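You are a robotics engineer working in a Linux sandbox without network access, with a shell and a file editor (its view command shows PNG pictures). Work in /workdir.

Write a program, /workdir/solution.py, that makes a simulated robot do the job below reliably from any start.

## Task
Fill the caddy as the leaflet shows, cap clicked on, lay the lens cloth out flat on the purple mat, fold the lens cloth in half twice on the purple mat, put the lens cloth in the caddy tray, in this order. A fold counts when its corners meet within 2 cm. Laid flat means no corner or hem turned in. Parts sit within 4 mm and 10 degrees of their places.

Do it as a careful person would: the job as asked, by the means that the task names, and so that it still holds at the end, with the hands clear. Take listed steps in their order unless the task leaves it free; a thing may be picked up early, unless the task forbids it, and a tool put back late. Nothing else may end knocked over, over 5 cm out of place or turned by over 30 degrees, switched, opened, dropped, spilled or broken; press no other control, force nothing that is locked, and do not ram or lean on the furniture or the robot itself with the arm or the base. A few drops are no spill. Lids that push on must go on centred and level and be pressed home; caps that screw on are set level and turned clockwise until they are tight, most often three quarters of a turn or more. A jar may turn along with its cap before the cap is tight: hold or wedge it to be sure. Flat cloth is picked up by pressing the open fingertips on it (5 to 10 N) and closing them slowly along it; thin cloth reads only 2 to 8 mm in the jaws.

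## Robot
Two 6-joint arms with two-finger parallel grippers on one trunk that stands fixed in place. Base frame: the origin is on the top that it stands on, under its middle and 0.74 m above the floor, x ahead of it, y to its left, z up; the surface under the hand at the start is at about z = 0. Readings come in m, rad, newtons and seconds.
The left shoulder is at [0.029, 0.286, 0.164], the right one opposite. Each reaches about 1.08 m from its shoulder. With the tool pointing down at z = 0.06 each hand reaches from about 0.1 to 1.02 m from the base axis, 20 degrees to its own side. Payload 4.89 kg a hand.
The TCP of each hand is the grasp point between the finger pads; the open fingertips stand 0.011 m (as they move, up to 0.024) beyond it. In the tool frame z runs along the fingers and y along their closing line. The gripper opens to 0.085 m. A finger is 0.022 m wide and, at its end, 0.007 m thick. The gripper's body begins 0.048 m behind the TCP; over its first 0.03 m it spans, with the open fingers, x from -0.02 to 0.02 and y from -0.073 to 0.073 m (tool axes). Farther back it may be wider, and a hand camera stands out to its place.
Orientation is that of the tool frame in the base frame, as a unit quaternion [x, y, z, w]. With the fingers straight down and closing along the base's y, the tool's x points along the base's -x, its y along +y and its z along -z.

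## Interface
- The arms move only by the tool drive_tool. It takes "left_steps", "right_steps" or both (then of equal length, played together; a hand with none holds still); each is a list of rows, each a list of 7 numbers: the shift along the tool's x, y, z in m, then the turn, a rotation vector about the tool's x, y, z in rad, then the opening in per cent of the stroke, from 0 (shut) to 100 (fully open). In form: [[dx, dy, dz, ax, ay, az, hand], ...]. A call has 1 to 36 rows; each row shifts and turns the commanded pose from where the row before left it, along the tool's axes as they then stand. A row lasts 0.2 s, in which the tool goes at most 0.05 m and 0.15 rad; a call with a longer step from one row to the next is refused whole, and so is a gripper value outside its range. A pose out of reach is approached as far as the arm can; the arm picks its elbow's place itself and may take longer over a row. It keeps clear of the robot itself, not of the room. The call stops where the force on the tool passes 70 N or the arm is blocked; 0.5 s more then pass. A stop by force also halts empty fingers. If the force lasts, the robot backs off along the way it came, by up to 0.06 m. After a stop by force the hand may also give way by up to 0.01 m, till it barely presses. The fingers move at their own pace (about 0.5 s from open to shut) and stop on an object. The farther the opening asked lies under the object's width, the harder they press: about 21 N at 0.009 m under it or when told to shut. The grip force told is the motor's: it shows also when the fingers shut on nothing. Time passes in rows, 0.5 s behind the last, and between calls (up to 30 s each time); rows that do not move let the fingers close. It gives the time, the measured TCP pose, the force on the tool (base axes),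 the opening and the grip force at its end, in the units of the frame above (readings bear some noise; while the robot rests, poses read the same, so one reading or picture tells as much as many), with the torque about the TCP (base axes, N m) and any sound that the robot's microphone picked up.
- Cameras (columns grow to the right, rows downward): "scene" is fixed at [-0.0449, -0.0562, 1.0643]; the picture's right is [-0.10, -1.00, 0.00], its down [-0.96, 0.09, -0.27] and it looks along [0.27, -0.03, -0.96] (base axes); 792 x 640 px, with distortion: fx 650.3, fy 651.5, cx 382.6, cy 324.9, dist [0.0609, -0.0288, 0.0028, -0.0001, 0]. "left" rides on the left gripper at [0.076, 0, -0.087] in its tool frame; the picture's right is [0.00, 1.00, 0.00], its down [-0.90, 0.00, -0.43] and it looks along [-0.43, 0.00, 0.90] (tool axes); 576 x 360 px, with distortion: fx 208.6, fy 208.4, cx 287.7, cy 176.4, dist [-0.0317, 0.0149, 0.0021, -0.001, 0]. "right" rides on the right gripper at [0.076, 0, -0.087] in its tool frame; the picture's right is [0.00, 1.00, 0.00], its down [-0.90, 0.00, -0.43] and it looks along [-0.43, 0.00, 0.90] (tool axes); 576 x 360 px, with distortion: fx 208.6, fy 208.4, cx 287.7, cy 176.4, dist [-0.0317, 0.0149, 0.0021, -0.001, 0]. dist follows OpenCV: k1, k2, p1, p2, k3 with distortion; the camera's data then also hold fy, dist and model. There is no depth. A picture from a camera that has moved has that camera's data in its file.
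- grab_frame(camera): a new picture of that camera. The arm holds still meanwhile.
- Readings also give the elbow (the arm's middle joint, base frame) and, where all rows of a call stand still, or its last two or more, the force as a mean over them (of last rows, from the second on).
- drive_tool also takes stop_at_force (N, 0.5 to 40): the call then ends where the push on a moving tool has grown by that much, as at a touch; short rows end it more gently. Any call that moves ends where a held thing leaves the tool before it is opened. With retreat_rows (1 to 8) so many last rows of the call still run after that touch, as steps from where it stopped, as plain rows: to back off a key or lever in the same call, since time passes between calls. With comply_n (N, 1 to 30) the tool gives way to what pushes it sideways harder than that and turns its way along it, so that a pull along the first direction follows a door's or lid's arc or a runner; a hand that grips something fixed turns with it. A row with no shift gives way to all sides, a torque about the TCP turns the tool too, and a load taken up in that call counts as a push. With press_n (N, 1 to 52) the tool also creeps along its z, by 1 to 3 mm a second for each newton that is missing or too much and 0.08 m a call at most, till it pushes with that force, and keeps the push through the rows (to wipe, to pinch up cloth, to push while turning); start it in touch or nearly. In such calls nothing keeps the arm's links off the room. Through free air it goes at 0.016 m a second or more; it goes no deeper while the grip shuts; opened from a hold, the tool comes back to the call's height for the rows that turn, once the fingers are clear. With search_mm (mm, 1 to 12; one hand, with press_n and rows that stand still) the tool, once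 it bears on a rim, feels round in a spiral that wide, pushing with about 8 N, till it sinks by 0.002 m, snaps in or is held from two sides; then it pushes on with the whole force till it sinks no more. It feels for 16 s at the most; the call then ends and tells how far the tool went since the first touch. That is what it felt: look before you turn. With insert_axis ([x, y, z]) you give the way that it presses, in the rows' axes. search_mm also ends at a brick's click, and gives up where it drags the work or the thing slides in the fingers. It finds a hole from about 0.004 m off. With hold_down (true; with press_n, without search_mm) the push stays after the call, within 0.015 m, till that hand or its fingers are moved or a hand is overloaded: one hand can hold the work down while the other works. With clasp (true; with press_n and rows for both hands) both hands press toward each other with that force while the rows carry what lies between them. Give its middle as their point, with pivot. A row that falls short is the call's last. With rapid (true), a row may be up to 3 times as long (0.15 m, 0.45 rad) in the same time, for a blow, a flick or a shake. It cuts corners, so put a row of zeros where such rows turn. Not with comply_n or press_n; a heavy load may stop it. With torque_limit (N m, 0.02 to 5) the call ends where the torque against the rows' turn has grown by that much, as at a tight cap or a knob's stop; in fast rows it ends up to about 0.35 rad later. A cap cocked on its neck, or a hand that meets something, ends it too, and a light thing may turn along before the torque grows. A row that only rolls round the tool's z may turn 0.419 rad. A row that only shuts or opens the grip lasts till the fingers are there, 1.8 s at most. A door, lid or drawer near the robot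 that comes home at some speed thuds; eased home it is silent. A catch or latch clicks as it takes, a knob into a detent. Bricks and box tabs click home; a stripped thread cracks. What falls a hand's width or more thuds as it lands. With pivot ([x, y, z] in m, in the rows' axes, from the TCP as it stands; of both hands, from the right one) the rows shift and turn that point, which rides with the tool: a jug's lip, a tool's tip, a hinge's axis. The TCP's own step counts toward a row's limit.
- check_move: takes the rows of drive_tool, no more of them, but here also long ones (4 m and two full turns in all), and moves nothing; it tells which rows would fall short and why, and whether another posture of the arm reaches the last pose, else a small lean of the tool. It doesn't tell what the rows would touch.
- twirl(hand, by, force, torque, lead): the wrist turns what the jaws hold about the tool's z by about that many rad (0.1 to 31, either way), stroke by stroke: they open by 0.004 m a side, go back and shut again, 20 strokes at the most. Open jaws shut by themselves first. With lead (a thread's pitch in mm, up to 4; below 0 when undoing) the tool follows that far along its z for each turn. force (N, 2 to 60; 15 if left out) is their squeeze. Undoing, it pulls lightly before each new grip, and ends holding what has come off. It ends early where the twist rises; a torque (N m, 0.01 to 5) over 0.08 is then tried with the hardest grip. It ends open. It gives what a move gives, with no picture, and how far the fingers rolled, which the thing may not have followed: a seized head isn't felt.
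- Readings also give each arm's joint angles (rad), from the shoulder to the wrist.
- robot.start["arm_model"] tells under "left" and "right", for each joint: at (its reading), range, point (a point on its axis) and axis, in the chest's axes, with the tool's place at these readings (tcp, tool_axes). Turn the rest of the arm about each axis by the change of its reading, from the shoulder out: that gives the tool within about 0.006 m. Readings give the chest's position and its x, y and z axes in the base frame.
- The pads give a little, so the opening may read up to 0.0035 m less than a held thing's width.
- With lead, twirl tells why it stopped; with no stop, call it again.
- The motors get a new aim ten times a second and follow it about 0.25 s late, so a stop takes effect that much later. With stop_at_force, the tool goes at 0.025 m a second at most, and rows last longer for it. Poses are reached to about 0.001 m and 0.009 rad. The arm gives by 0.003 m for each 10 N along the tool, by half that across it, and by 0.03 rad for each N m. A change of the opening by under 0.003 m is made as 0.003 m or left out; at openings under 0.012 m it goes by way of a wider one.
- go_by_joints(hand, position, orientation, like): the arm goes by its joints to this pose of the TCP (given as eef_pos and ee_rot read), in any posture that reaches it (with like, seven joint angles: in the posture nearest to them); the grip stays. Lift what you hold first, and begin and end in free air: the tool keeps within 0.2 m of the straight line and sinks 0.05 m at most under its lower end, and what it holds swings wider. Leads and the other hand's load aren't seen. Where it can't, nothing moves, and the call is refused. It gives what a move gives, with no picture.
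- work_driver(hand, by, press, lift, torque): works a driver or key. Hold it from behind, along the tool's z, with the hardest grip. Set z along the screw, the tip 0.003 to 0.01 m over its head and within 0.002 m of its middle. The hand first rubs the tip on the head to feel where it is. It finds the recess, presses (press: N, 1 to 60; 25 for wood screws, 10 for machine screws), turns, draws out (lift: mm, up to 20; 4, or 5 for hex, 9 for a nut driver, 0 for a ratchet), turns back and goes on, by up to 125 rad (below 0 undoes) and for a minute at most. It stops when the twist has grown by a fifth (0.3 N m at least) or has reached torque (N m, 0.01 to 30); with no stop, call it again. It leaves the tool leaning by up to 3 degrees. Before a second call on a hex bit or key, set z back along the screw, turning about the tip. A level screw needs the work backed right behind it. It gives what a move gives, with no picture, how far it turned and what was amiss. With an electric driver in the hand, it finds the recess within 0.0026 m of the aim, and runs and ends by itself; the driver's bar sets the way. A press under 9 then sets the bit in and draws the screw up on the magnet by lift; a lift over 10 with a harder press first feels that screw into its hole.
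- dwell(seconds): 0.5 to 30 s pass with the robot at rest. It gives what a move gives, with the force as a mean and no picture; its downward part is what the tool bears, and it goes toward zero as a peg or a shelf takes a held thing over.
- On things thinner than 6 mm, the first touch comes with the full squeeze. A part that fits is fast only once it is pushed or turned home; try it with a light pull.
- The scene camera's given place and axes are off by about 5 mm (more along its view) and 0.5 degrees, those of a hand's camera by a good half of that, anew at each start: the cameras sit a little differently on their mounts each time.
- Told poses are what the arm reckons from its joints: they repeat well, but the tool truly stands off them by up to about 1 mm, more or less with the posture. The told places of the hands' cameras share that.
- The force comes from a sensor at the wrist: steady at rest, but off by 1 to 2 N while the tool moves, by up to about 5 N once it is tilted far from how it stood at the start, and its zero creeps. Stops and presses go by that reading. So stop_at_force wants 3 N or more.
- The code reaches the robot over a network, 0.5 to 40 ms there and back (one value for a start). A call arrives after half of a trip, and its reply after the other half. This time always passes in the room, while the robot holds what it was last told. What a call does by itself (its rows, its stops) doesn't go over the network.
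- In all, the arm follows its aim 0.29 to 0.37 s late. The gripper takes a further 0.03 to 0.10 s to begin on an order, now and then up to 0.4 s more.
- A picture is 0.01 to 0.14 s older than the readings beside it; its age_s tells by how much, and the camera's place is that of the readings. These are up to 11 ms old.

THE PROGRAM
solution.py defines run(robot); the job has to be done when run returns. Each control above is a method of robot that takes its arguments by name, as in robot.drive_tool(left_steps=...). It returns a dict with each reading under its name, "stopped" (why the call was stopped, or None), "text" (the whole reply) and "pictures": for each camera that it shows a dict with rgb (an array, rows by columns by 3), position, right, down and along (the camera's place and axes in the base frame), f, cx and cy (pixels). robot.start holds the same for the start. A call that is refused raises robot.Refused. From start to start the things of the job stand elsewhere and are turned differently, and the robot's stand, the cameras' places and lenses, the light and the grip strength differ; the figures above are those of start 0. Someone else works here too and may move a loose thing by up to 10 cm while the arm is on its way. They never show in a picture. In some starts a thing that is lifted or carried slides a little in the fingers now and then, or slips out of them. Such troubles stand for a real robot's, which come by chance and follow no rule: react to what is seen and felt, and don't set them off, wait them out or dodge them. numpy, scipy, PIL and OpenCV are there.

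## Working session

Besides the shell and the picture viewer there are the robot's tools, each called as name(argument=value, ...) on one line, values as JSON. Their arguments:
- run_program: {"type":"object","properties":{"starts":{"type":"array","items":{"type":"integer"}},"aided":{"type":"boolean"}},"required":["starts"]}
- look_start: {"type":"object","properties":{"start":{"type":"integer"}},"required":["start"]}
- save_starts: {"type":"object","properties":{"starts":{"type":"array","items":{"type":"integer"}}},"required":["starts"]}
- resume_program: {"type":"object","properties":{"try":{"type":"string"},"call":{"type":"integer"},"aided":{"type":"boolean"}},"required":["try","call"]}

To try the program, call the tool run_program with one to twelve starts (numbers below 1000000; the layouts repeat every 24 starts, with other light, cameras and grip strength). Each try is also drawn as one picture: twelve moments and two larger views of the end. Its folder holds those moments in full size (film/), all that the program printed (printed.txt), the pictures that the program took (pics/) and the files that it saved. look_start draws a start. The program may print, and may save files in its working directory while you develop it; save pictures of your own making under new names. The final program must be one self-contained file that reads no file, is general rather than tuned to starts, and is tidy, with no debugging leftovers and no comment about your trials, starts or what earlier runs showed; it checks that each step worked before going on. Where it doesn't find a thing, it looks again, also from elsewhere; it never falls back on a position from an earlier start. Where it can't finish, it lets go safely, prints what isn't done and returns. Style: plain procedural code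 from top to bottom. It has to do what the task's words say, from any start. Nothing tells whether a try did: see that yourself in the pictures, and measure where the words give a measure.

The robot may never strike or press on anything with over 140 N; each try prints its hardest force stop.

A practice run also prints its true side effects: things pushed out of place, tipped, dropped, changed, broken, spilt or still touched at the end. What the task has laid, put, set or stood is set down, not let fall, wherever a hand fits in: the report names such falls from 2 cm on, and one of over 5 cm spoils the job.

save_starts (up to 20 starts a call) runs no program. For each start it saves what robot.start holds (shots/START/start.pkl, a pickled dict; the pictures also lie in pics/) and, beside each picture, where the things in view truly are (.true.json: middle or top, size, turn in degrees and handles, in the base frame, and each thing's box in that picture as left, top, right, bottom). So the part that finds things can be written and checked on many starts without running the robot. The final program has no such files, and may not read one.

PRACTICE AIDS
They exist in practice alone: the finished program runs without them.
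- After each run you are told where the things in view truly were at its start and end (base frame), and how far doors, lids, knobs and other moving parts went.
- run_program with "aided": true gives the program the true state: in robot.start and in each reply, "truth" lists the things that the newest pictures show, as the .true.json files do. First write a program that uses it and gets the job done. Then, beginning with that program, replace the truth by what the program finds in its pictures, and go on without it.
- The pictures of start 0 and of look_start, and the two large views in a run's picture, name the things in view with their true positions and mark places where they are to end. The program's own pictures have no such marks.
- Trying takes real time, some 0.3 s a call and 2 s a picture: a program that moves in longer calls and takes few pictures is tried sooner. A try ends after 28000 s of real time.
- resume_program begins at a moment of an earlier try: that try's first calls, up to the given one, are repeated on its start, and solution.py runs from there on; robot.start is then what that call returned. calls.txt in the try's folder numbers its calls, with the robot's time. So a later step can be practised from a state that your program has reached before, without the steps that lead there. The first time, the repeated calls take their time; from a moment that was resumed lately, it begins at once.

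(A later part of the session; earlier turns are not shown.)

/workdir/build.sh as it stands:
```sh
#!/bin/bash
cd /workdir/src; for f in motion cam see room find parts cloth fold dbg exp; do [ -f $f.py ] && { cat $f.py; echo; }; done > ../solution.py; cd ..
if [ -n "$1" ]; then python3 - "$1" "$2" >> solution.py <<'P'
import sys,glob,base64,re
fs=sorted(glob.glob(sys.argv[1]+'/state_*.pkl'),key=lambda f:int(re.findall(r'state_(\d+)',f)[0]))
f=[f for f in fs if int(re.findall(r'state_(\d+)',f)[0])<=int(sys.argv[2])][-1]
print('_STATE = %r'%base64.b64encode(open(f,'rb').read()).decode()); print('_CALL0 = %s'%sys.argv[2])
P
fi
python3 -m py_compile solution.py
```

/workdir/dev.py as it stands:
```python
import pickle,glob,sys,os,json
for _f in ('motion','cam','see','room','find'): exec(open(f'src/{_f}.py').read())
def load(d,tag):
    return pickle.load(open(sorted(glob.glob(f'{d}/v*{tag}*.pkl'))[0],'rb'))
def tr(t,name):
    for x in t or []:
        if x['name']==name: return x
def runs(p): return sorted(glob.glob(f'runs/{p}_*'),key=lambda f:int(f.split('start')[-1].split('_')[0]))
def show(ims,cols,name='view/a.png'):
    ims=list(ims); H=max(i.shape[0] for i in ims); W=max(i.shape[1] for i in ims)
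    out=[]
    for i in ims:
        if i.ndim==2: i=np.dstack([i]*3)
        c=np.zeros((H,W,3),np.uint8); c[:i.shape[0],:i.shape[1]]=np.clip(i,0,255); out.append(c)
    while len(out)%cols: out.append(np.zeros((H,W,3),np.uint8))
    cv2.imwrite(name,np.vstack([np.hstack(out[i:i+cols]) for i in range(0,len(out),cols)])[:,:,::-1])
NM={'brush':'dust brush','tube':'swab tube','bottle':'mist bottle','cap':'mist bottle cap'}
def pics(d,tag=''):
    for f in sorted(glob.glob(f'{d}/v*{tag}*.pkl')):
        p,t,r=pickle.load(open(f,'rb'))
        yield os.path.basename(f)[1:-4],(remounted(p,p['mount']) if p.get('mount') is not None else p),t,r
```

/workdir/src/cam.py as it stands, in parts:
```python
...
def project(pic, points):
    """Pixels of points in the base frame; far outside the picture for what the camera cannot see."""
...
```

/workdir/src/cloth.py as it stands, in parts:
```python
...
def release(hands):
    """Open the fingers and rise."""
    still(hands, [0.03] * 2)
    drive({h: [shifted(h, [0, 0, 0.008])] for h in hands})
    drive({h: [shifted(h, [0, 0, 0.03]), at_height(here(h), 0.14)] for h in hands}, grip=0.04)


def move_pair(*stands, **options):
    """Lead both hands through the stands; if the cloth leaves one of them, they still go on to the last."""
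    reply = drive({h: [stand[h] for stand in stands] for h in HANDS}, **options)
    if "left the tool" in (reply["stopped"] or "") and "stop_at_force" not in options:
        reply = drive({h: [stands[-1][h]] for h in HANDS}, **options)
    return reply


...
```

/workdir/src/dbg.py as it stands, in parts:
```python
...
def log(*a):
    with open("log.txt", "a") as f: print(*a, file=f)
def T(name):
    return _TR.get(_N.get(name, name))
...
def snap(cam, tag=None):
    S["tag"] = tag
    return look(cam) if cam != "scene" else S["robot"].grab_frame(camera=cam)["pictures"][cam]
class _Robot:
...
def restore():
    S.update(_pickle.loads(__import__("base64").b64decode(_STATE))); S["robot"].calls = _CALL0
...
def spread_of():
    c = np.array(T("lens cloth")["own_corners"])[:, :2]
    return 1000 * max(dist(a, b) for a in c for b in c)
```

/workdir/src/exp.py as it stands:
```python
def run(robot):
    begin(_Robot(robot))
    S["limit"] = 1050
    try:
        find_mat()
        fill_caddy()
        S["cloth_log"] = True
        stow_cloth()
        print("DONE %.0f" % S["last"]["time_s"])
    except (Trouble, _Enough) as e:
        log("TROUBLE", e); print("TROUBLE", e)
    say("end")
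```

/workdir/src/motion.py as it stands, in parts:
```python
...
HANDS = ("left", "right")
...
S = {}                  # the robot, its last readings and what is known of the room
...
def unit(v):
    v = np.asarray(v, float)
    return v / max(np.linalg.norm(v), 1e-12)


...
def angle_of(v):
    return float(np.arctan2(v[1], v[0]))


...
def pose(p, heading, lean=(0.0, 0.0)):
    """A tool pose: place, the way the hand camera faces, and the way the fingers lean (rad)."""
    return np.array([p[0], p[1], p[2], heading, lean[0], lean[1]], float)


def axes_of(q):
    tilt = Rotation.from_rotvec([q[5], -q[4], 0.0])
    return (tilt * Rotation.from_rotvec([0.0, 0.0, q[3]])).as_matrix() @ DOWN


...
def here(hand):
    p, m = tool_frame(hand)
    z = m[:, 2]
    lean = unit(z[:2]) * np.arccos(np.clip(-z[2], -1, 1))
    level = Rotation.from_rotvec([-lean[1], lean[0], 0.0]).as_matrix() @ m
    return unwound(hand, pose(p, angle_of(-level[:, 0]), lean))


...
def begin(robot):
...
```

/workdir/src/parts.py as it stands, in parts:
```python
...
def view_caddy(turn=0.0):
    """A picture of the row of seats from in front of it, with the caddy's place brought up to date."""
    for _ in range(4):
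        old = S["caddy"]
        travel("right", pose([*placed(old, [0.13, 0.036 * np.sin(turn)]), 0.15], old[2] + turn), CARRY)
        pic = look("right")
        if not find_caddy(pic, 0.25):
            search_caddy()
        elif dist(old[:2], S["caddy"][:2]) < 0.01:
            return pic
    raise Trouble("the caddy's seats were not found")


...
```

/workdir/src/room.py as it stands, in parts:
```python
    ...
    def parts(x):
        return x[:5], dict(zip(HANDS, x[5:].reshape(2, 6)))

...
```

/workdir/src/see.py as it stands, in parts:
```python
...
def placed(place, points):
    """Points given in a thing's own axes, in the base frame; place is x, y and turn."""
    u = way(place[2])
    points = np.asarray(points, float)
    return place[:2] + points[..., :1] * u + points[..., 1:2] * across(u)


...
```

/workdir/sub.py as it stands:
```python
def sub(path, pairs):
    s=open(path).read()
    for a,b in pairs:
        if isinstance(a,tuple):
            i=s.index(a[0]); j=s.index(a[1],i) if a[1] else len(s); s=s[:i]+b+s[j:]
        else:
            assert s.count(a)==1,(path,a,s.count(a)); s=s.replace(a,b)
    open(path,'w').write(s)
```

View /workdir/view/a.png

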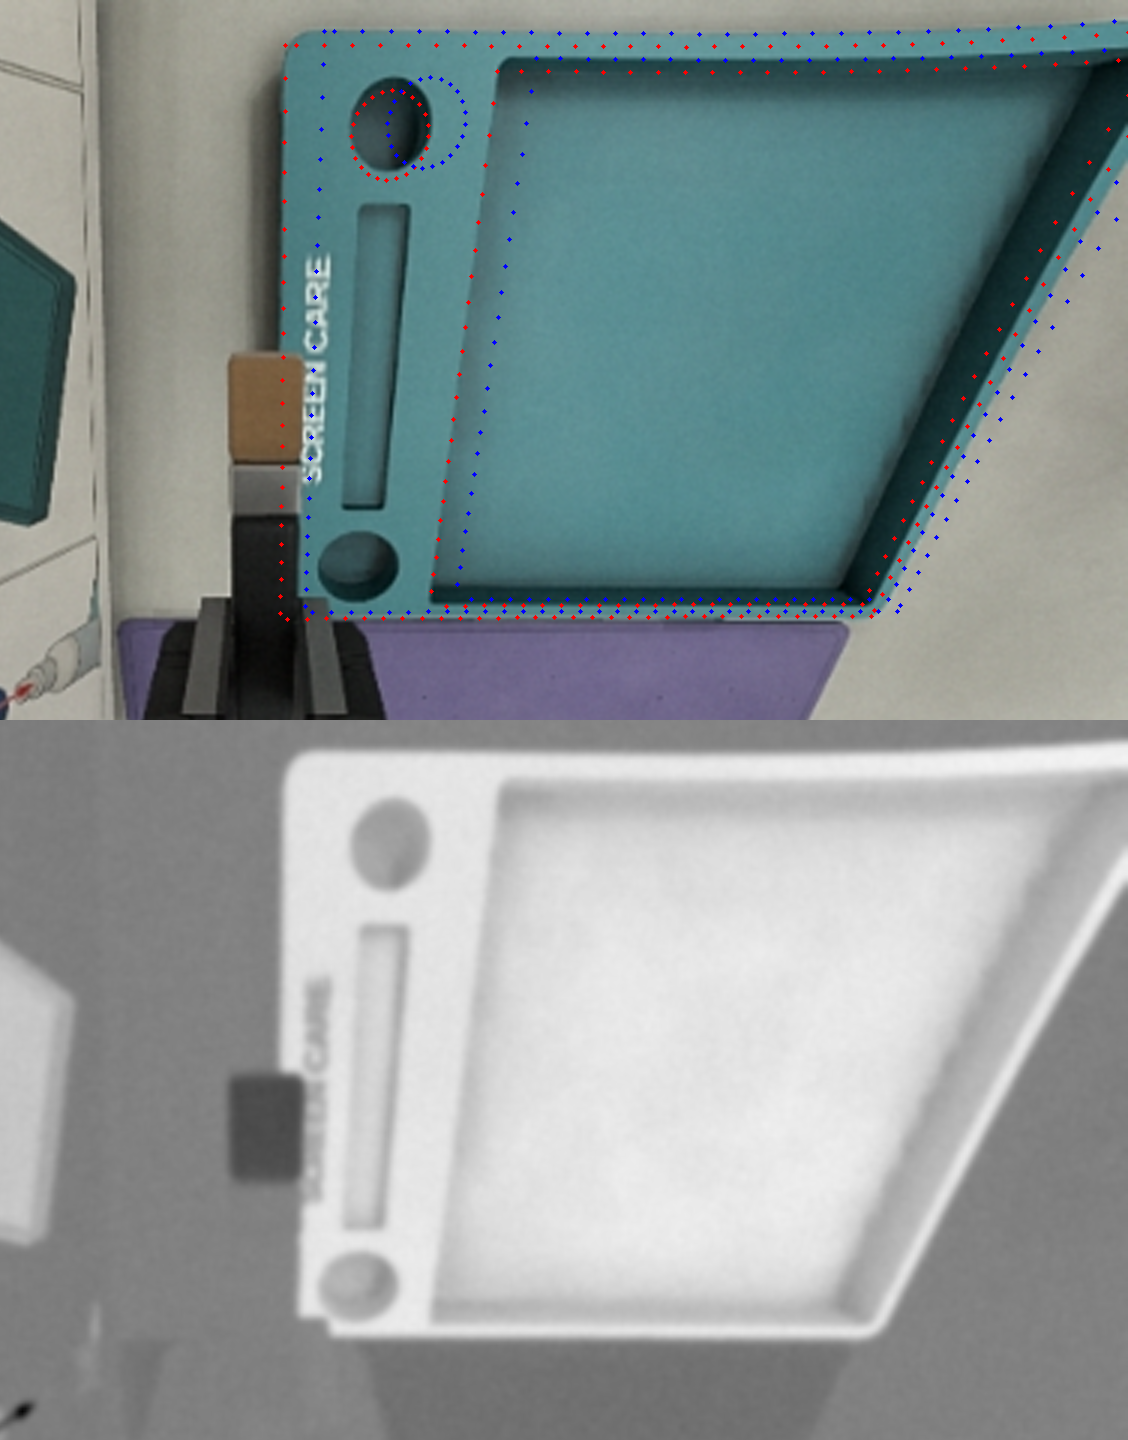

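```bash
cd /workdir; grep -n "^\[held\|^\[hang\|^\[pinch" runs/051_start85/log.txt | tail -3 | cut -c1-200; grep "^\[held\|^\[hang" runs/051_start86/log.txt | tail -2 | cut -c1-200; cat > /tmp/e.py <<'E'
from sub import sub
sub('src/parts.py',[('placed(old, [0.13, 0.036 * np.sin(turn)])','placed(old, [0.13 + 0.025 * abs(np.sin(turn)), 0.036 * np.sin(turn)])')])
E
python3 /tmp/e.py
cat exp_head.py | sed -n '1,9p' > exp_head2.py
cat exp_head2.py > src/exp.py; cat >> src/exp.py <<'E'
def corners(tag):
    K = 1000 * np.array(T("lens cloth")["own_corners"])[S["idx"]]
    log("%-8s" % tag, "hand", np.round(1000 * here("left")[1:3]).astype(int), " | ".join("%3.0f %3.0f %2.0f" % tuple(k) for k in K), "<%.0f>" % spread_of())
def run(robot):
    begin(_Robot(robot)); restore(); S["cloth_log"] = True
    S["idx"] = [3, 2, 0, 1]
    corners("start")
    snap("left", "t"); snap("right", "t"); snap("scene")
    a = {h: here(h) for h in HANDS}
    def stand(back, z):
        return {h: pose([q[0], q[1] - 0.17 + back, z], q[3], q[4:]) for h, q in a.items()}
    path = [(0.17, 0.15)] + [(0.17 - 0.15 * t, 0.15 - 0.1 * t) for t in np.arange(1, 9) / 8] + [(0.0, 0.031)]
    for b, z in path:
        move_pair(stand(b, z), step=0.015); corners("step"); snap("left", "t")
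    release(HANDS); corners("rel")
    print(open("log.txt").read())
E
./build.sh runs/051_start85 233
```

```text
96:[pinch] #232 t=447/784 l 428 33 46 h-3.1 w3.2 | r 316 32 46 h0.0 w2.6  C 432 -90 3, 426 -87 9, 425 154 5, 434 153 3 open 0.45 top 43
97:[held] #232 t=447/784 l 428 33 46 h-3.1 w3.2 | r 316 32 46 h0.0 w2.6  C 432 -90 3, 426 -87 9, 425 154 5, 434 153 3 open 0.45 top 43
98:[hang] #233 t=451/806 l 416 171 169 h-3.1 w3.2 | r 303 170 171 h-0.0 w2.6  C 415 163 19, 407 162 27, 415 182 26, 418 181 20 open 0.09 top 163
[held] #242 t=452/919 l 430 31 45 h-3.1 w2.5 | r 310 31 47 h-0.0 w2.5  C 434 -91 5, 432 152 3, 427 153 5, 427 -87 10 open 0.44 top 39
[hang] #243 t=456/938 l 420 171 170 h-3.1 w2.5 | r 299 170 170 h-0.0 w2.5  C 420 179 22, 403 182 21, 405 193 26, 421 158 33 open 0.09 top 163
```

resume_program(try="runs/051_start85", call=233, aided=true)

```text
start 85: the program ran to its end; ended at 467 s after 26 calls; force stops 0; side effects: none; picture: runs/052_start85/film.png
truly, at the start (base frame, m): dust brush middle [0.601, 0.299, 0.007], turned 33.0 degrees; swab tube middle [0.399, 0.284, 0.036], turned 16.0 degrees; mist bottle middle [0.251, 0.243, 0.05], turned 100.0 degrees; mist bottle cap middle [0.323, 0.232, 0.013], turned 168.0 degrees; lens cloth middle [0.09, 0.184, 0.017], its own corners [[0.184, 0.16, 0.006], [0.163, 0.239, 0.011], [0.002, 0.163, 0.001], [0.094, 0.082, 0.001]], 26% lying open; purple mat top [0.38, 0.01, 0.002], turned -90.0 degrees; caddy tray top [0.322, -0.282, 0.004], turned -90.0 degrees; leaflet middle [0.637, 0.68, 0.133], turned -90.0 degrees; thumb nut middle [0.485, 0.49, 0.009], turned -90.0 degrees; thumb nut middle [0.485, 0.542, 0.009], turned -90.0 degrees; thumb nut middle [0.485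, 0.594, 0.009], turned -90.0 degrees; leaflet middle [0.645, -0.35, 0.133], turned -90.0 degrees; thumb nut middle [0.485, 0.646, 0.009], turned -90.0 degrees; top pad middle [0.42, 0.465, 0.006], turned -90.0 degrees; new screen middle [0.42, 0.608, 0.01], turned -90.0 degrees; cleaning caddy middle [0.35, -0.282, 0.01], turned -90.0 degrees
truly, at the end (base frame, m): dust brush middle [0.445, -0.283, 0.022], turned -90.0 degrees; swab tube middle [0.444, -0.356, 0.04], turned -44.0 degrees; mist bottle middle [0.444, -0.206, 0.054], turned 43.0 degrees; mist bottle cap middle [0.444, -0.206, 0.094], turned 100.0 degrees; lens cloth middle [0.35, 0.06, 0.009], its own corners [[0.419, 0.123, 0.003], [0.409, 0.085, 0.005], [0.414, 0.126, 0.006], [0.419, 0.123, 0.005]], 26% lying open; purple mat top [0.38, 0.01, 0.002], turned -90.0 degrees; caddy tray top [0.322, -0.282, 0.004], turned -90.0 degrees; cleaning caddy middle [0.35, -0.282, 0.01], turned -90.0 degrees; leaflet middle [0.645, -0.35, 0.133], turned -90.0 degrees
start    hand [171 169] 418 181 20 | 415 182 26 | 415 163 19 | 407 162 27 <22>
step     hand [171 150] 418 174  3 | 412 176  6 | 416 157  3 | 409 158 12 <19>
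step     hand [152 137] 418 177  3 | 413 180  3 | 417 156  3 | 408 137  3 <43>
step     hand [133 125] 417 180  3 | 414 183  3 | 418 156  3 | 408 137  3 <46>
step     hand [114 113] 417 178  6 | 414 183  3 | 418 155  3 | 408 136  9 <47>
step     hand [ 95 100] 419 175  8 | 414 183  3 | 418 155  3 | 408 135 11 <48>
step     hand [77 87] 419 170 12 | 414 179  7 | 418 155  3 | 407 132 13 <48>
step     hand [59 75] 419 156  9 | 414 165  5 | 417 156  8 | 407 117 13 <49>
step     hand [39 63] 417 148  4 | 412 157  3 | 415 149  3 | 406 109  6 <48>
step     hand [20 49] 418 134  4 | 414 142  3 | 417 135  3 | 407  97  5 <46>
step     hand [ 1 33] 418 123  5 | 412 126  6 | 418 124  3 | 408  86  5 <40>
rel      hand [  1 140] 419 123  5 | 414 126  6 | 419 123  3 | 409  85  5 <41>
```

```bash
cd /workdir; cat > /tmp/g.py <<'E'
exec(open('dev.py').read())
P=list(pics('runs/052_start85'))
ims=[cv2.resize(p['rgb'][120:330,150:430],None,fx=1.7,fy=1.7,interpolation=cv2.INTER_CUBIC) for n,p,t,r in [P[0],P[1]]+P[3:10]]
show(ims,3)
E
python3 /tmp/g.py
```

```text
(no output)
```

View /workdir/view/a.png

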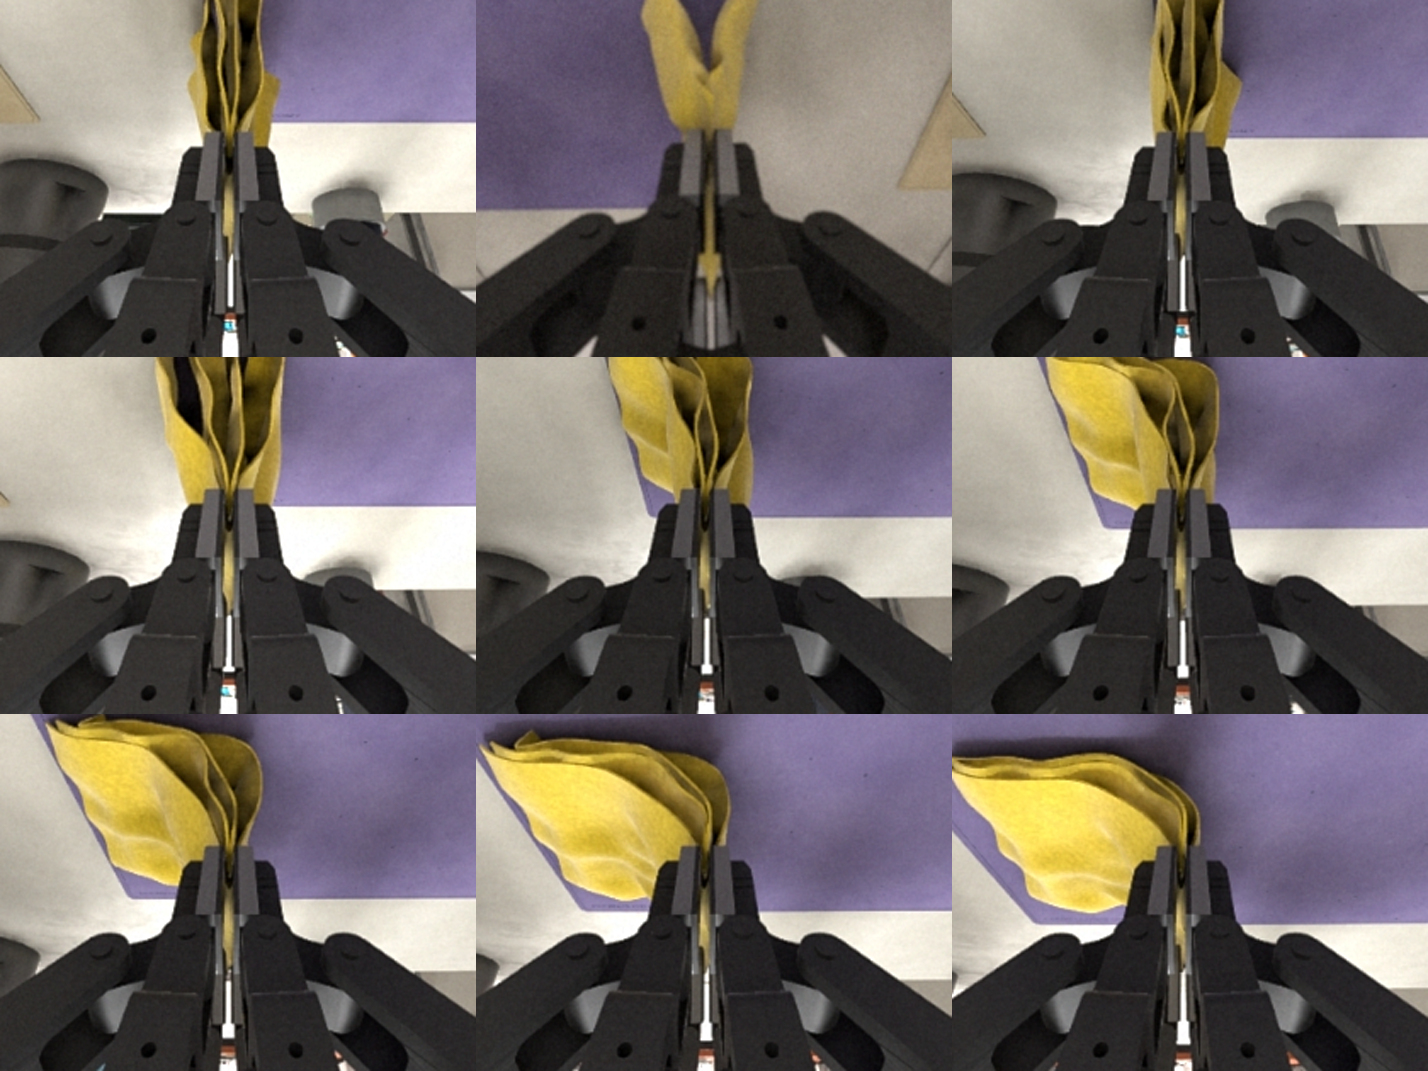

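```bash
cd /workdir; cat exp_head2.py > src/exp.py; cat >> src/exp.py <<'E'
PATHS = {
 "old": [(0.17, 0.17), (0.17, 0.15), (0.02, 0.05)],
 "A": [(0.25, 0.17), (0.25, 0.155), (0.17, 0.135), (0.11, 0.11), (0.02, 0.05)],
 "B": [(0.20, 0.17), (0.20, 0.155), (0.15, 0.14), (0.10, 0.115), (0.02, 0.05)],
 "C": [(0.25, 0.17), (0.25, 0.16), (0.02, 0.05)],
 "D": [(0.25, 0.17), (0.24, 0.15), (0.2, 0.125), (0.12, 0.10), (0.02, 0.05)],
}
def corners(tag):
    K = 1000 * np.array(T("lens cloth")["own_corners"])[S["idx"]]
    return "%-4s" % tag + " | ".join("%3.0f %3.0f" % tuple(k[:2]) for k in (K - K[1])[[0, 2, 3]]) + " z" + " ".join("%2.0f" % z for z in K[:, 2]) + " <%.0f>" % spread_of()
def run(robot):
    begin(_Robot(robot)); restore(); S["cloth_log"] = True
    S["idx"] = [3, 2, 0, 1]
    a = {h: here(h) for h in HANDS}
    def stand(back, z):
        return {h: pose([q[0], q[1] - 0.17 + back, z], q[3], q[4:]) for h, q in a.items()}
    for name in ORDER:
        path = PATHS[name]
        move_pair(stand(*path[0]), step=0.02, hold=2); h = corners(name)
        move_pair(*[stand(*p) for p in path[1:]], stand(0.0, 0.031), step=0.015); print(h, corners("  ->"))
        move_pair(stand(0.06, 0.12), step=0.02)
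ORDER = ["A", "old", "B", "old", "C", "old", "D", "old", "A", "B", "C", "D"]
E
./build.sh runs/051_start85 233
```

```text
(no output)
```

resume_program(try="runs/051_start85", call=233, aided=true)

```text
start 85: the program ran to its end; ended at 550 s after 36 calls; force stops 0; side effects: polishing cloth is still touched; picture: runs/053_start85/film.png
truly, at the start (base frame, m): dust brush middle [0.601, 0.299, 0.007], turned 33.0 degrees; swab tube middle [0.399, 0.284, 0.036], turned 16.0 degrees; mist bottle middle [0.251, 0.243, 0.05], turned 100.0 degrees; mist bottle cap middle [0.323, 0.232, 0.013], turned 168.0 degrees; lens cloth middle [0.09, 0.184, 0.017], its own corners [[0.184, 0.16, 0.006], [0.163, 0.239, 0.011], [0.002, 0.163, 0.001], [0.094, 0.082, 0.001]], 26% lying open; purple mat top [0.38, 0.01, 0.002], turned -90.0 degrees; caddy tray top [0.322, -0.282, 0.004], turned -90.0 degrees; leaflet middle [0.637, 0.68, 0.133], turned -90.0 degrees; thumb nut middle [0.485, 0.49, 0.009], turned -90.0 degrees; thumb nut middle [0.485, 0.542, 0.009], turned -90.0 degrees; thumb nut middle [0.485, 0.594, 0.009], turned -90.0 degrees; leaflet middle [0.645, -0.35, 0.133], turned -90.0 degrees; thumb nut middle [0.485, 0.646, 0.009], turned -90.0 degrees; top pad middle [0.42, 0.465, 0.006], turned -90.0 degrees; new screen middle [0.42, 0.608, 0.01], turned -90.0 degrees; cleaning caddy middle [0.35, -0.282, 0.01], turned -90.0 degrees
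truly, at the end (base frame, m): dust brush middle [0.445, -0.283, 0.022], turned -90.0 degrees; swab tube middle [0.444, -0.356, 0.04], turned -44.0 degrees; mist bottle middle [0.444, -0.206, 0.054], turned 43.0 degrees; mist bottle cap middle [0.444, -0.206, 0.094], turned 100.0 degrees; lens cloth middle [0.352, 0.082, 0.043], its own corners [[0.423, 0.121, 0.004], [0.422, 0.106, 0.003], [0.418, 0.122, 0.007], [0.419, 0.123, 0.005]], 14% lying open; purple mat top [0.38, 0.01, 0.002], turned -90.0 degrees; caddy tray top [0.322, -0.282, 0.004], turned -90.0 degrees; cleaning caddy middle [0.35, -0.282, 0.01], turned -90.0 degrees; top pad middle [0.42, 0.465, 0.006], turned -90.0 degrees; pressure plate middle [0.295, 0.48, 0.02], turned -90.0 degrees; thumb nut middle [0.485, 0.49, 0.009], turned -90.0 degrees
A     4  -2 |   1 -18 |  -6 -18 z21 26 21 29 <19>   ->  4  -2 |   2 -17 |  -5 -17 z23 28 22 30 <18>
old   3  -1 |   0 -17 |  -6 -16 z21 26 20 29 <17>   ->  5   0 |   5  -1 |   0 -11 z 7  8  5  4 <12>
B     1  -1 |  -1 -16 |  -5 -14 z21 26 19 29 <16>   ->  3   3 |   6   1 |   1 -10 z 6 10  6  4 <13>
old   2  -1 |   1 -16 |  -4 -14 z21 26 19 29 <16>   ->  3   2 |   8   1 |   1 -10 z 6 10  6  4 <13>
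C     6  -2 |   5 -16 |   0 -12 z21 26 19 30 <17>   ->  6  -3 |   5 -15 |  -1 -12 z22 27 21 31 <16>
old   6  -2 |   6 -14 |   1 -11 z20 25 19 30 <15>   ->  3   1 |   9   0 |   3 -12 z 6  9  6  4 <13>
D     2  -2 |   3 -18 |  -2 -13 z20 25 18 29 <18>   ->  2   1 |   8   0 |   5 -14 z 6 11  6  3 <15>
old   1  -1 |   3 -15 |  -1 -12 z21 26 19 30 <15>   ->  1   2 |   8   1 |   5 -11 z 6 10  6  4 <14>
A     2  -1 |   4 -15 |   1 -11 z21 25 19 31 <16>   ->  1  -1 |   2 -14 |  -2 -10 z21 27 20 31 <14>
B     1  -2 |   3 -16 |   0 -12 z21 25 19 31 <16>   ->  1   3 |   6   2 |   6 -12 z 6 11  6  3 <16>
C     1  -1 |   2 -17 |   0 -12 z20 25 19 30 <17>   ->  1  -1 |   2 -15 |  -2 -10 z21 27 20 31 <15>
D     2  -1 |   1 -17 |   0 -13 z21 26 19 31 <17>   ->  2   2 |   6   1 |   6 -14 z 6 11  6  3 <16>
```

```bash
cd /workdir; python3 - <<'E'
s=open('src/exp.py').read()
s=s[:s.index('    for name in ORDER')]+'''    path = [(0.2, 0.157)] + [(0.2 - 0.13 * t, 0.157 - 0.025 * t) for t in np.arange(1, 6) / 5] + [(0.07 - 0.1 * t, 0.132 - 0.082 * t) for t in np.arange(1, 5) / 4] + [(-0.05, 0.031)]
    for b, z in path:
        r = move_pair(stand(b, z), step=0.015); snap("left", "t"); print(corners("%.0f %.0f " % (1000 * b, 1000 * z)), r["stopped"] or "", round(1000 * (T("lens cloth")["own_corners"][1][1] - here("left")[1])))
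'''
open('src/exp.py','w').write(s)
E
./build.sh runs/051_start85 233
```

```text
(no output)
```

resume_program(try="runs/051_start85", call=233, aided=true)

```text
start 85: the program ran to its end; ended at 465 s after 22 calls; force stops 0; side effects: polishing cloth is still touched; picture: runs/054_start85/film.png
truly, at the start (base frame, m): dust brush middle [0.601, 0.299, 0.007], turned 33.0 degrees; swab tube middle [0.399, 0.284, 0.036], turned 16.0 degrees; mist bottle middle [0.251, 0.243, 0.05], turned 100.0 degrees; mist bottle cap middle [0.323, 0.232, 0.013], turned 168.0 degrees; lens cloth middle [0.09, 0.184, 0.017], its own corners [[0.184, 0.16, 0.006], [0.163, 0.239, 0.011], [0.002, 0.163, 0.001], [0.094, 0.082, 0.001]], 26% lying open; purple mat top [0.38, 0.01, 0.002], turned -90.0 degrees; caddy tray top [0.322, -0.282, 0.004], turned -90.0 degrees; leaflet middle [0.637, 0.68, 0.133], turned -90.0 degrees; thumb nut middle [0.485, 0.49, 0.009], turned -90.0 degrees; thumb nut middle [0.485, 0.542, 0.009], turned -90.0 degrees; thumb nut middle [0.485, 0.594, 0.009], turned -90.0 degrees; leaflet middle [0.645, -0.35, 0.133], turned -90.0 degrees; thumb nut middle [0.485, 0.646, 0.009], turned -90.0 degrees; top pad middle [0.42, 0.465, 0.006], turned -90.0 degrees; new screen middle [0.42, 0.608, 0.01], turned -90.0 degrees; cleaning caddy middle [0.35, -0.282, 0.01], turned -90.0 degrees
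truly, at the end (base frame, m): dust brush middle [0.445, -0.283, 0.022], turned -90.0 degrees; swab tube middle [0.444, -0.356, 0.04], turned -44.0 degrees; mist bottle middle [0.444, -0.206, 0.054], turned 43.0 degrees; mist bottle cap middle [0.444, -0.206, 0.094], turned 100.0 degrees; lens cloth middle [0.351, 0.009, 0.009], its own corners [[0.414, 0.074, 0.003], [0.413, 0.035, 0.005], [0.414, 0.074, 0.007], [0.417, 0.076, 0.004]], 24% lying open; purple mat top [0.38, 0.01, 0.002], turned -90.0 degrees; caddy tray top [0.322, -0.282, 0.004], turned -90.0 degrees; cleaning caddy middle [0.35, -0.282, 0.01], turned -90.0 degrees; leaflet middle [0.645, -0.35, 0.133], turned -90.0 degrees
200 157   3  -2 |   0 -19 |  -7 -20 z 8 14  8 16 <21>  -14
174 152   4  -2 |   0 -25 |  -6 -25 z 3  8  4 12 <26>  -16
148 147   4   0 |   0 -17 |  -7 -37 z 3  7  3  6 <39>  -9
122 142   4   1 |   0  -2 |  -7 -40 z 5  8  5  3 <42>  -6
96 137   4   1 |  -1  -2 |  -4 -41 z 3  6  3  3 <43>  7
70 132   4   2 |  -1  -1 |  -4 -39 z 3  6  3  3 <42>  15
45 112   4   2 |  -2  -2 |  -5 -40 z 3  6  3  9 <43>  39
20 91   4   2 |  -1  -2 |  -3 -38 z 3  6  3 13 <41>  62
-5 70   3   2 |  -2  -3 |  -1 -42 z 3  6  3 11 <44>  69
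-30 50   3   2 |  -2  -2 |  -3 -42 z 3  6  3  5 <44>  76
-50 31   3   2 |   0   0 |  -1 -39 z 4  7  3  5 <41>  84
```

```bash
cd /workdir; cat > /tmp/g.py <<'E'
exec(open('dev.py').read())
P=list(pics('runs/054_start85'))
ims=[cv2.resize(p['rgb'][40:220,190:370],None,fx=2.2,fy=2.2,interpolation=cv2.INTER_CUBIC) for n,p,t,r in P[:11]]
for im,(n,p,t,r) in zip(ims,P):
    K=np.array(tr(t,'lens cloth')['own_corners'])
    for uv,c in zip(project(p,K),((0,0,255),(255,0,0),(0,160,0),(255,255,255))): cv2.circle(im,tuple(int(v) for v in (uv-[190,40]+0.5)*2.2),3,c,1)
show(ims,4)
E
python3 /tmp/g.py
```

```text
(no output)
```

View /workdir/view/a.png

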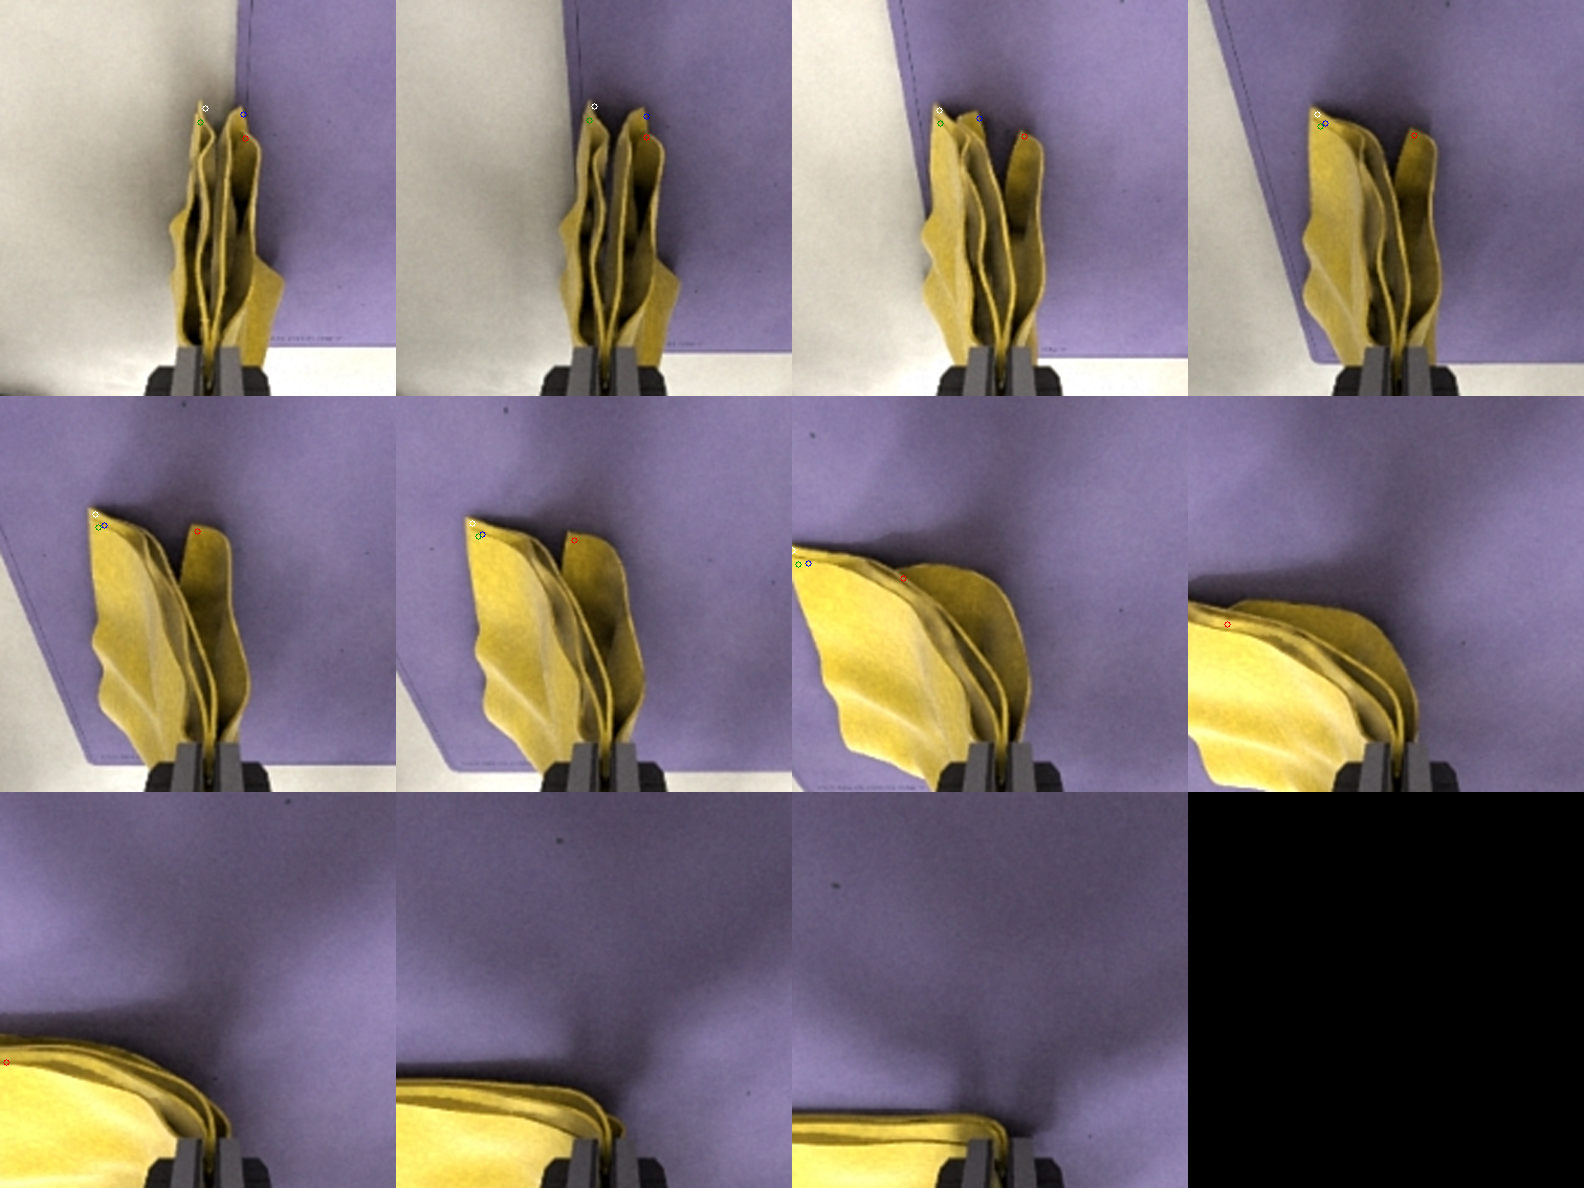

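```bash
cd /workdir; python3 - <<'E'
s=open('src/exp.py').read()
s=s[:s.index('    def stand')]+'''    def stand(back, z, lean=0.0):
        out = {}
        for h, q in a.items():
            m = Rotation.from_rotvec([lean, 0, 0]).as_matrix() @ axes_of(q)
            zz = m[:, 2]; l = unit(zz[:2]) * np.arccos(-zz[2])
            level = Rotation.from_rotvec([-l[1], l[0], 0.0]).as_matrix() @ m
            tip = q[:3] + 0.024 * axes_of(q)[:, 2] + [0, back - 0.17, z - 0.17]
            out[h] = pose(tip - 0.024 * zz, angle_of(-level[:, 0]), l)
        return out
    path = [(0.17, 0.17, 0.6), (0.17, 0.15, 0.6)] + [(0.17 - 0.15 * t, 0.15 - 0.1 * t, 0.6) for t in np.arange(1, 9) / 8] + [(0.0, 0.035, 0.6)]
    for b, z, l in path:
        r = move_pair(stand(b, z, l), step=0.015); snap("left", "t"); print(corners("%.0f %.0f " % (1000 * b, 1000 * z)), r["stopped"] or "")
    release(HANDS); print(corners("rel"))
'''
open('src/exp.py','w').write(s)
E
./build.sh runs/051_start85 233; cat > /tmp/g.py <<'E'
exec(open('dev.py').read())
P=list(pics(sorted(glob.glob('runs/*'))[-1]))
ims=[cv2.resize(p['rgb'][40:220,170:390],None,fx=1.7,fy=1.7,interpolation=cv2.INTER_CUBIC) for n,p,t,r in P[:12]]
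for im,(n,p,t,r) in zip(ims,P):
    K=np.array(tr(t,'lens cloth')['own_corners'])
    for uv,c in zip(project(p,K),((0,0,255),(255,0,0),(0,160,0),(255,255,255))): cv2.circle(im,tuple(int(v) for v in (uv-[170,40]+0.5)*1.7),3,c,1)
show(ims,4)
E
```

```text
(no output)
```

resume_program(try="runs/051_start85", call=233, aided=true)

```text
start 85: the program ran to its end; ended at 468 s after 25 calls; force stops 0; side effects: none; picture: runs/055_start85/film.png
truly, at the start (base frame, m): dust brush middle [0.601, 0.299, 0.007], turned 33.0 degrees; swab tube middle [0.399, 0.284, 0.036], turned 16.0 degrees; mist bottle middle [0.251, 0.243, 0.05], turned 100.0 degrees; mist bottle cap middle [0.323, 0.232, 0.013], turned 168.0 degrees; lens cloth middle [0.09, 0.184, 0.017], its own corners [[0.184, 0.16, 0.006], [0.163, 0.239, 0.011], [0.002, 0.163, 0.001], [0.094, 0.082, 0.001]], 26% lying open; purple mat top [0.38, 0.01, 0.002], turned -90.0 degrees; caddy tray top [0.322, -0.282, 0.004], turned -90.0 degrees; leaflet middle [0.637, 0.68, 0.133], turned -90.0 degrees; thumb nut middle [0.485, 0.49, 0.009], turned -90.0 degrees; thumb nut middle [0.485, 0.542, 0.009], turned -90.0 degrees; thumb nut middle [0.485, 0.594, 0.009], turned -90.0 degrees; leaflet middle [0.645, -0.35, 0.133], turned -90.0 degrees; thumb nut middle [0.485, 0.646, 0.009], turned -90.0 degrees; top pad middle [0.42, 0.465, 0.006], turned -90.0 degrees; new screen middle [0.42, 0.608, 0.01], turned -90.0 degrees; cleaning caddy middle [0.35, -0.282, 0.01], turned -90.0 degrees
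truly, at the end (base frame, m): dust brush middle [0.445, -0.283, 0.022], turned -90.0 degrees; swab tube middle [0.444, -0.356, 0.04], turned -44.0 degrees; mist bottle middle [0.444, -0.206, 0.054], turned 43.0 degrees; mist bottle cap middle [0.444, -0.206, 0.094], turned 100.0 degrees; lens cloth middle [0.35, 0.06, 0.009], its own corners [[0.416, 0.126, 0.003], [0.408, 0.093, 0.004], [0.415, 0.125, 0.007], [0.416, 0.128, 0.004]], 26% lying open; purple mat top [0.38, 0.01, 0.002], turned -90.0 degrees; caddy tray top [0.322, -0.282, 0.004], turned -90.0 degrees; cleaning caddy middle [0.35, -0.282, 0.01], turned -90.0 degrees; leaflet middle [0.645, -0.35, 0.133], turned -90.0 degrees
170 170   1  -1 |   2 -13 |  -6 -15 z19 28 18 25 <16> 
170 150   1  -2 |   2 -14 |  -4 -13 z 3  9  3 10 <14> 
151 137   2  -2 |   3 -15 |  -5 -26 z 3  3  3  3 <26> 
132 125   2  -2 |   3 -18 |  -6 -30 z 3  3  3  7 <31> 
114 112   2  -2 |   3 -18 |  -6 -32 z 3  3  3 11 <33> 
95 100   2  -5 |   2 -22 |  -7 -41 z 9  7  3 14 <42> 
76 88   1  -5 |  -2  -7 |  -9 -42 z11  9  6 13 <43> 
58 75   2  -4 |  -1  -4 | -10 -41 z 9  9  7  5 <42> 
39 62   2  -1 |  -1   0 |  -9 -36 z 4  6  3  5 <37> 
20 50   2   1 |  -1   2 |  -8 -33 z 4  6  3  4 <36> 
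0 35   2   3 |   1   2 |  -6 -32 z 5  7  3  4 <36> 
rel   1   3 |   1   1 |  -7 -32 z 4  7  3  4 <36>
```

```bash
cd /workdir; python3 /tmp/g.py
```

```text
(no output)
```

View /workdir/view/a.png

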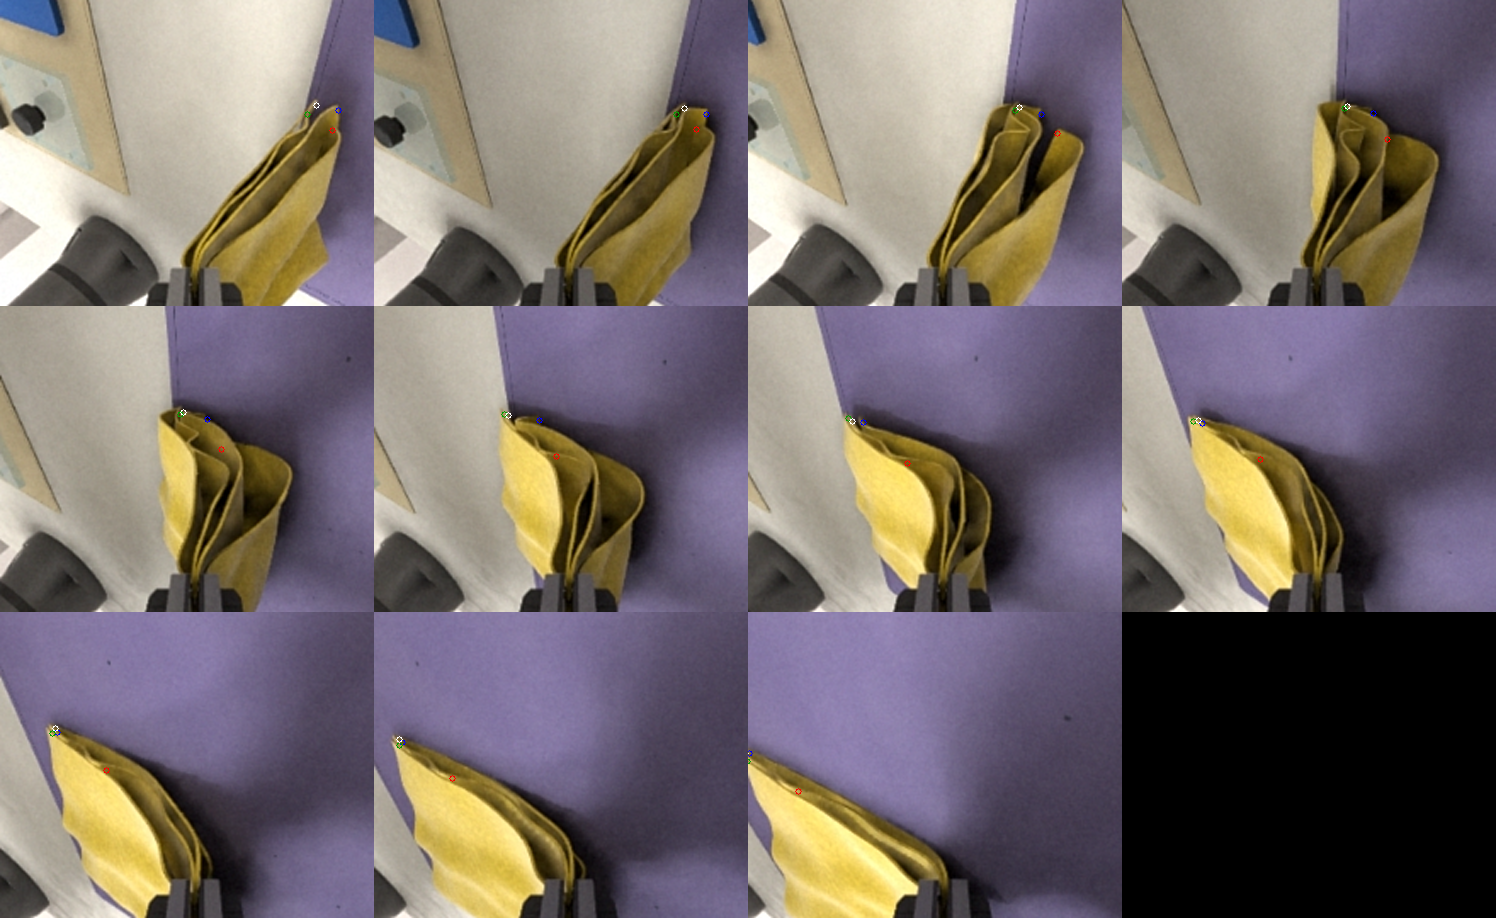

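```bash
cd /workdir; python3 - <<'E'
s=open('src/exp.py').read()
s=s[:s.index('    path = [(0.17, 0.17, 0.6)')]+'''    for k in range(4):
        move_pair(stand(0.17, 0.15), stand(0.02, 0.05), stand(0.0, 0.031), step=0.015); print(corners("laid"))
        if k == 3: break
        move_pair(stand(0.02, 0.06), stand(0.13, 0.17), stand(0.17, 0.17), step=0.02, hold=2); print(corners("hang")); snap("left", "t")
    release(HANDS); print(corners("rel"))
'''
open('src/exp.py','w').write(s)
E
./build.sh runs/051_start85 233
```

```text
(no output)
```

resume_program(try="runs/051_start85", call=233, aided=true)

```text
start 85: the program ran to its end; ended at 483 s after 13 calls; force stops 0; side effects: none; picture: runs/056_start85/film.png
truly, at the start (base frame, m): dust brush middle [0.601, 0.299, 0.007], turned 33.0 degrees; swab tube middle [0.399, 0.284, 0.036], turned 16.0 degrees; mist bottle middle [0.251, 0.243, 0.05], turned 100.0 degrees; mist bottle cap middle [0.323, 0.232, 0.013], turned 168.0 degrees; lens cloth middle [0.09, 0.184, 0.017], its own corners [[0.184, 0.16, 0.006], [0.163, 0.239, 0.011], [0.002, 0.163, 0.001], [0.094, 0.082, 0.001]], 26% lying open; purple mat top [0.38, 0.01, 0.002], turned -90.0 degrees; caddy tray top [0.322, -0.282, 0.004], turned -90.0 degrees; leaflet middle [0.637, 0.68, 0.133], turned -90.0 degrees; thumb nut middle [0.485, 0.49, 0.009], turned -90.0 degrees; thumb nut middle [0.485, 0.542, 0.009], turned -90.0 degrees; thumb nut middle [0.485, 0.594, 0.009], turned -90.0 degrees; leaflet middle [0.645, -0.35, 0.133], turned -90.0 degrees; thumb nut middle [0.485, 0.646, 0.009], turned -90.0 degrees; top pad middle [0.42, 0.465, 0.006], turned -90.0 degrees; new screen middle [0.42, 0.608, 0.01],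 turned -90.0 degrees; cleaning caddy middle [0.35, -0.282, 0.01], turned -90.0 degrees
truly, at the end (base frame, m): dust brush middle [0.445, -0.283, 0.022], turned -90.0 degrees; swab tube middle [0.444, -0.356, 0.04], turned -44.0 degrees; mist bottle middle [0.444, -0.206, 0.054], turned 43.0 degrees; mist bottle cap middle [0.444, -0.206, 0.094], turned 100.0 degrees; lens cloth middle [0.35, 0.059, 0.008], its own corners [[0.419, 0.125, 0.003], [0.409, 0.087, 0.004], [0.414, 0.125, 0.007], [0.417, 0.126, 0.005]], 26% lying open; purple mat top [0.38, 0.01, 0.002], turned -90.0 degrees; caddy tray top [0.322, -0.282, 0.004], turned -90.0 degrees; cleaning caddy middle [0.35, -0.282, 0.01], turned -90.0 degrees; leaflet middle [0.645, -0.35, 0.133], turned -90.0 degrees
laid  6  -2 |   6  -1 |  -4 -38 z 5  6  3  5 <38>
hang  2  -1 |   0 -20 |  -9 -13 z18 22 16 31 <20>
laid  4  -1 |   5  -1 |  -4 -38 z 5  7  3  4 <38>
hang  3  -1 |   2 -17 |  -8 -14 z16 20 15 29 <17>
laid  3   1 |   4   0 |  -4 -37 z 4  7  3  4 <39>
hang  3  -1 |   1 -18 |  -8 -12 z17 21 16 29 <18>
laid  3   1 |   5   1 |  -4 -37 z 5  7  3  4 <39>
rel   3   1 |   5   0 |  -5 -38 z 5  7  3  4 <40>
```

```bash
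cd /workdir; head -5 runs/053_start85/calls.txt | cut -c1-300; cat runs/053_start85/log.txt | cut -c1-250 | head; cat > /tmp/g.py <<'E'
exec(open('dev.py').read())
P=list(pics('runs/052_start85'))[:1]+list(pics('runs/056_start85'))
ims=[cv2.resize(p['rgb'][60:210,240:340],None,fx=4,fy=4,interpolation=cv2.INTER_CUBIC) for n,p,t,r in P[:12]]
for im,(n,p,t,r) in zip(ims,P):
    K=np.array(tr(t,'lens cloth')['own_corners'])
    for uv,c in zip(project(p,K),((0,0,255),(255,0,0),(0,160,0),(255,255,255))): cv2.circle(im,tuple(int(v) for v in (uv-[240,60]+0.5)*4),3,c,1)
show(ims,4)
E
python3 /tmp/g.py
```

```text
1 1.8 s drive_tool
2 3.5 s drive_tool
3 3.5 s grab_frame
4 6.7 s drive_tool
5 6.8 s grab_framecat: runs/053_start85/log.txt: No such file or directory
```

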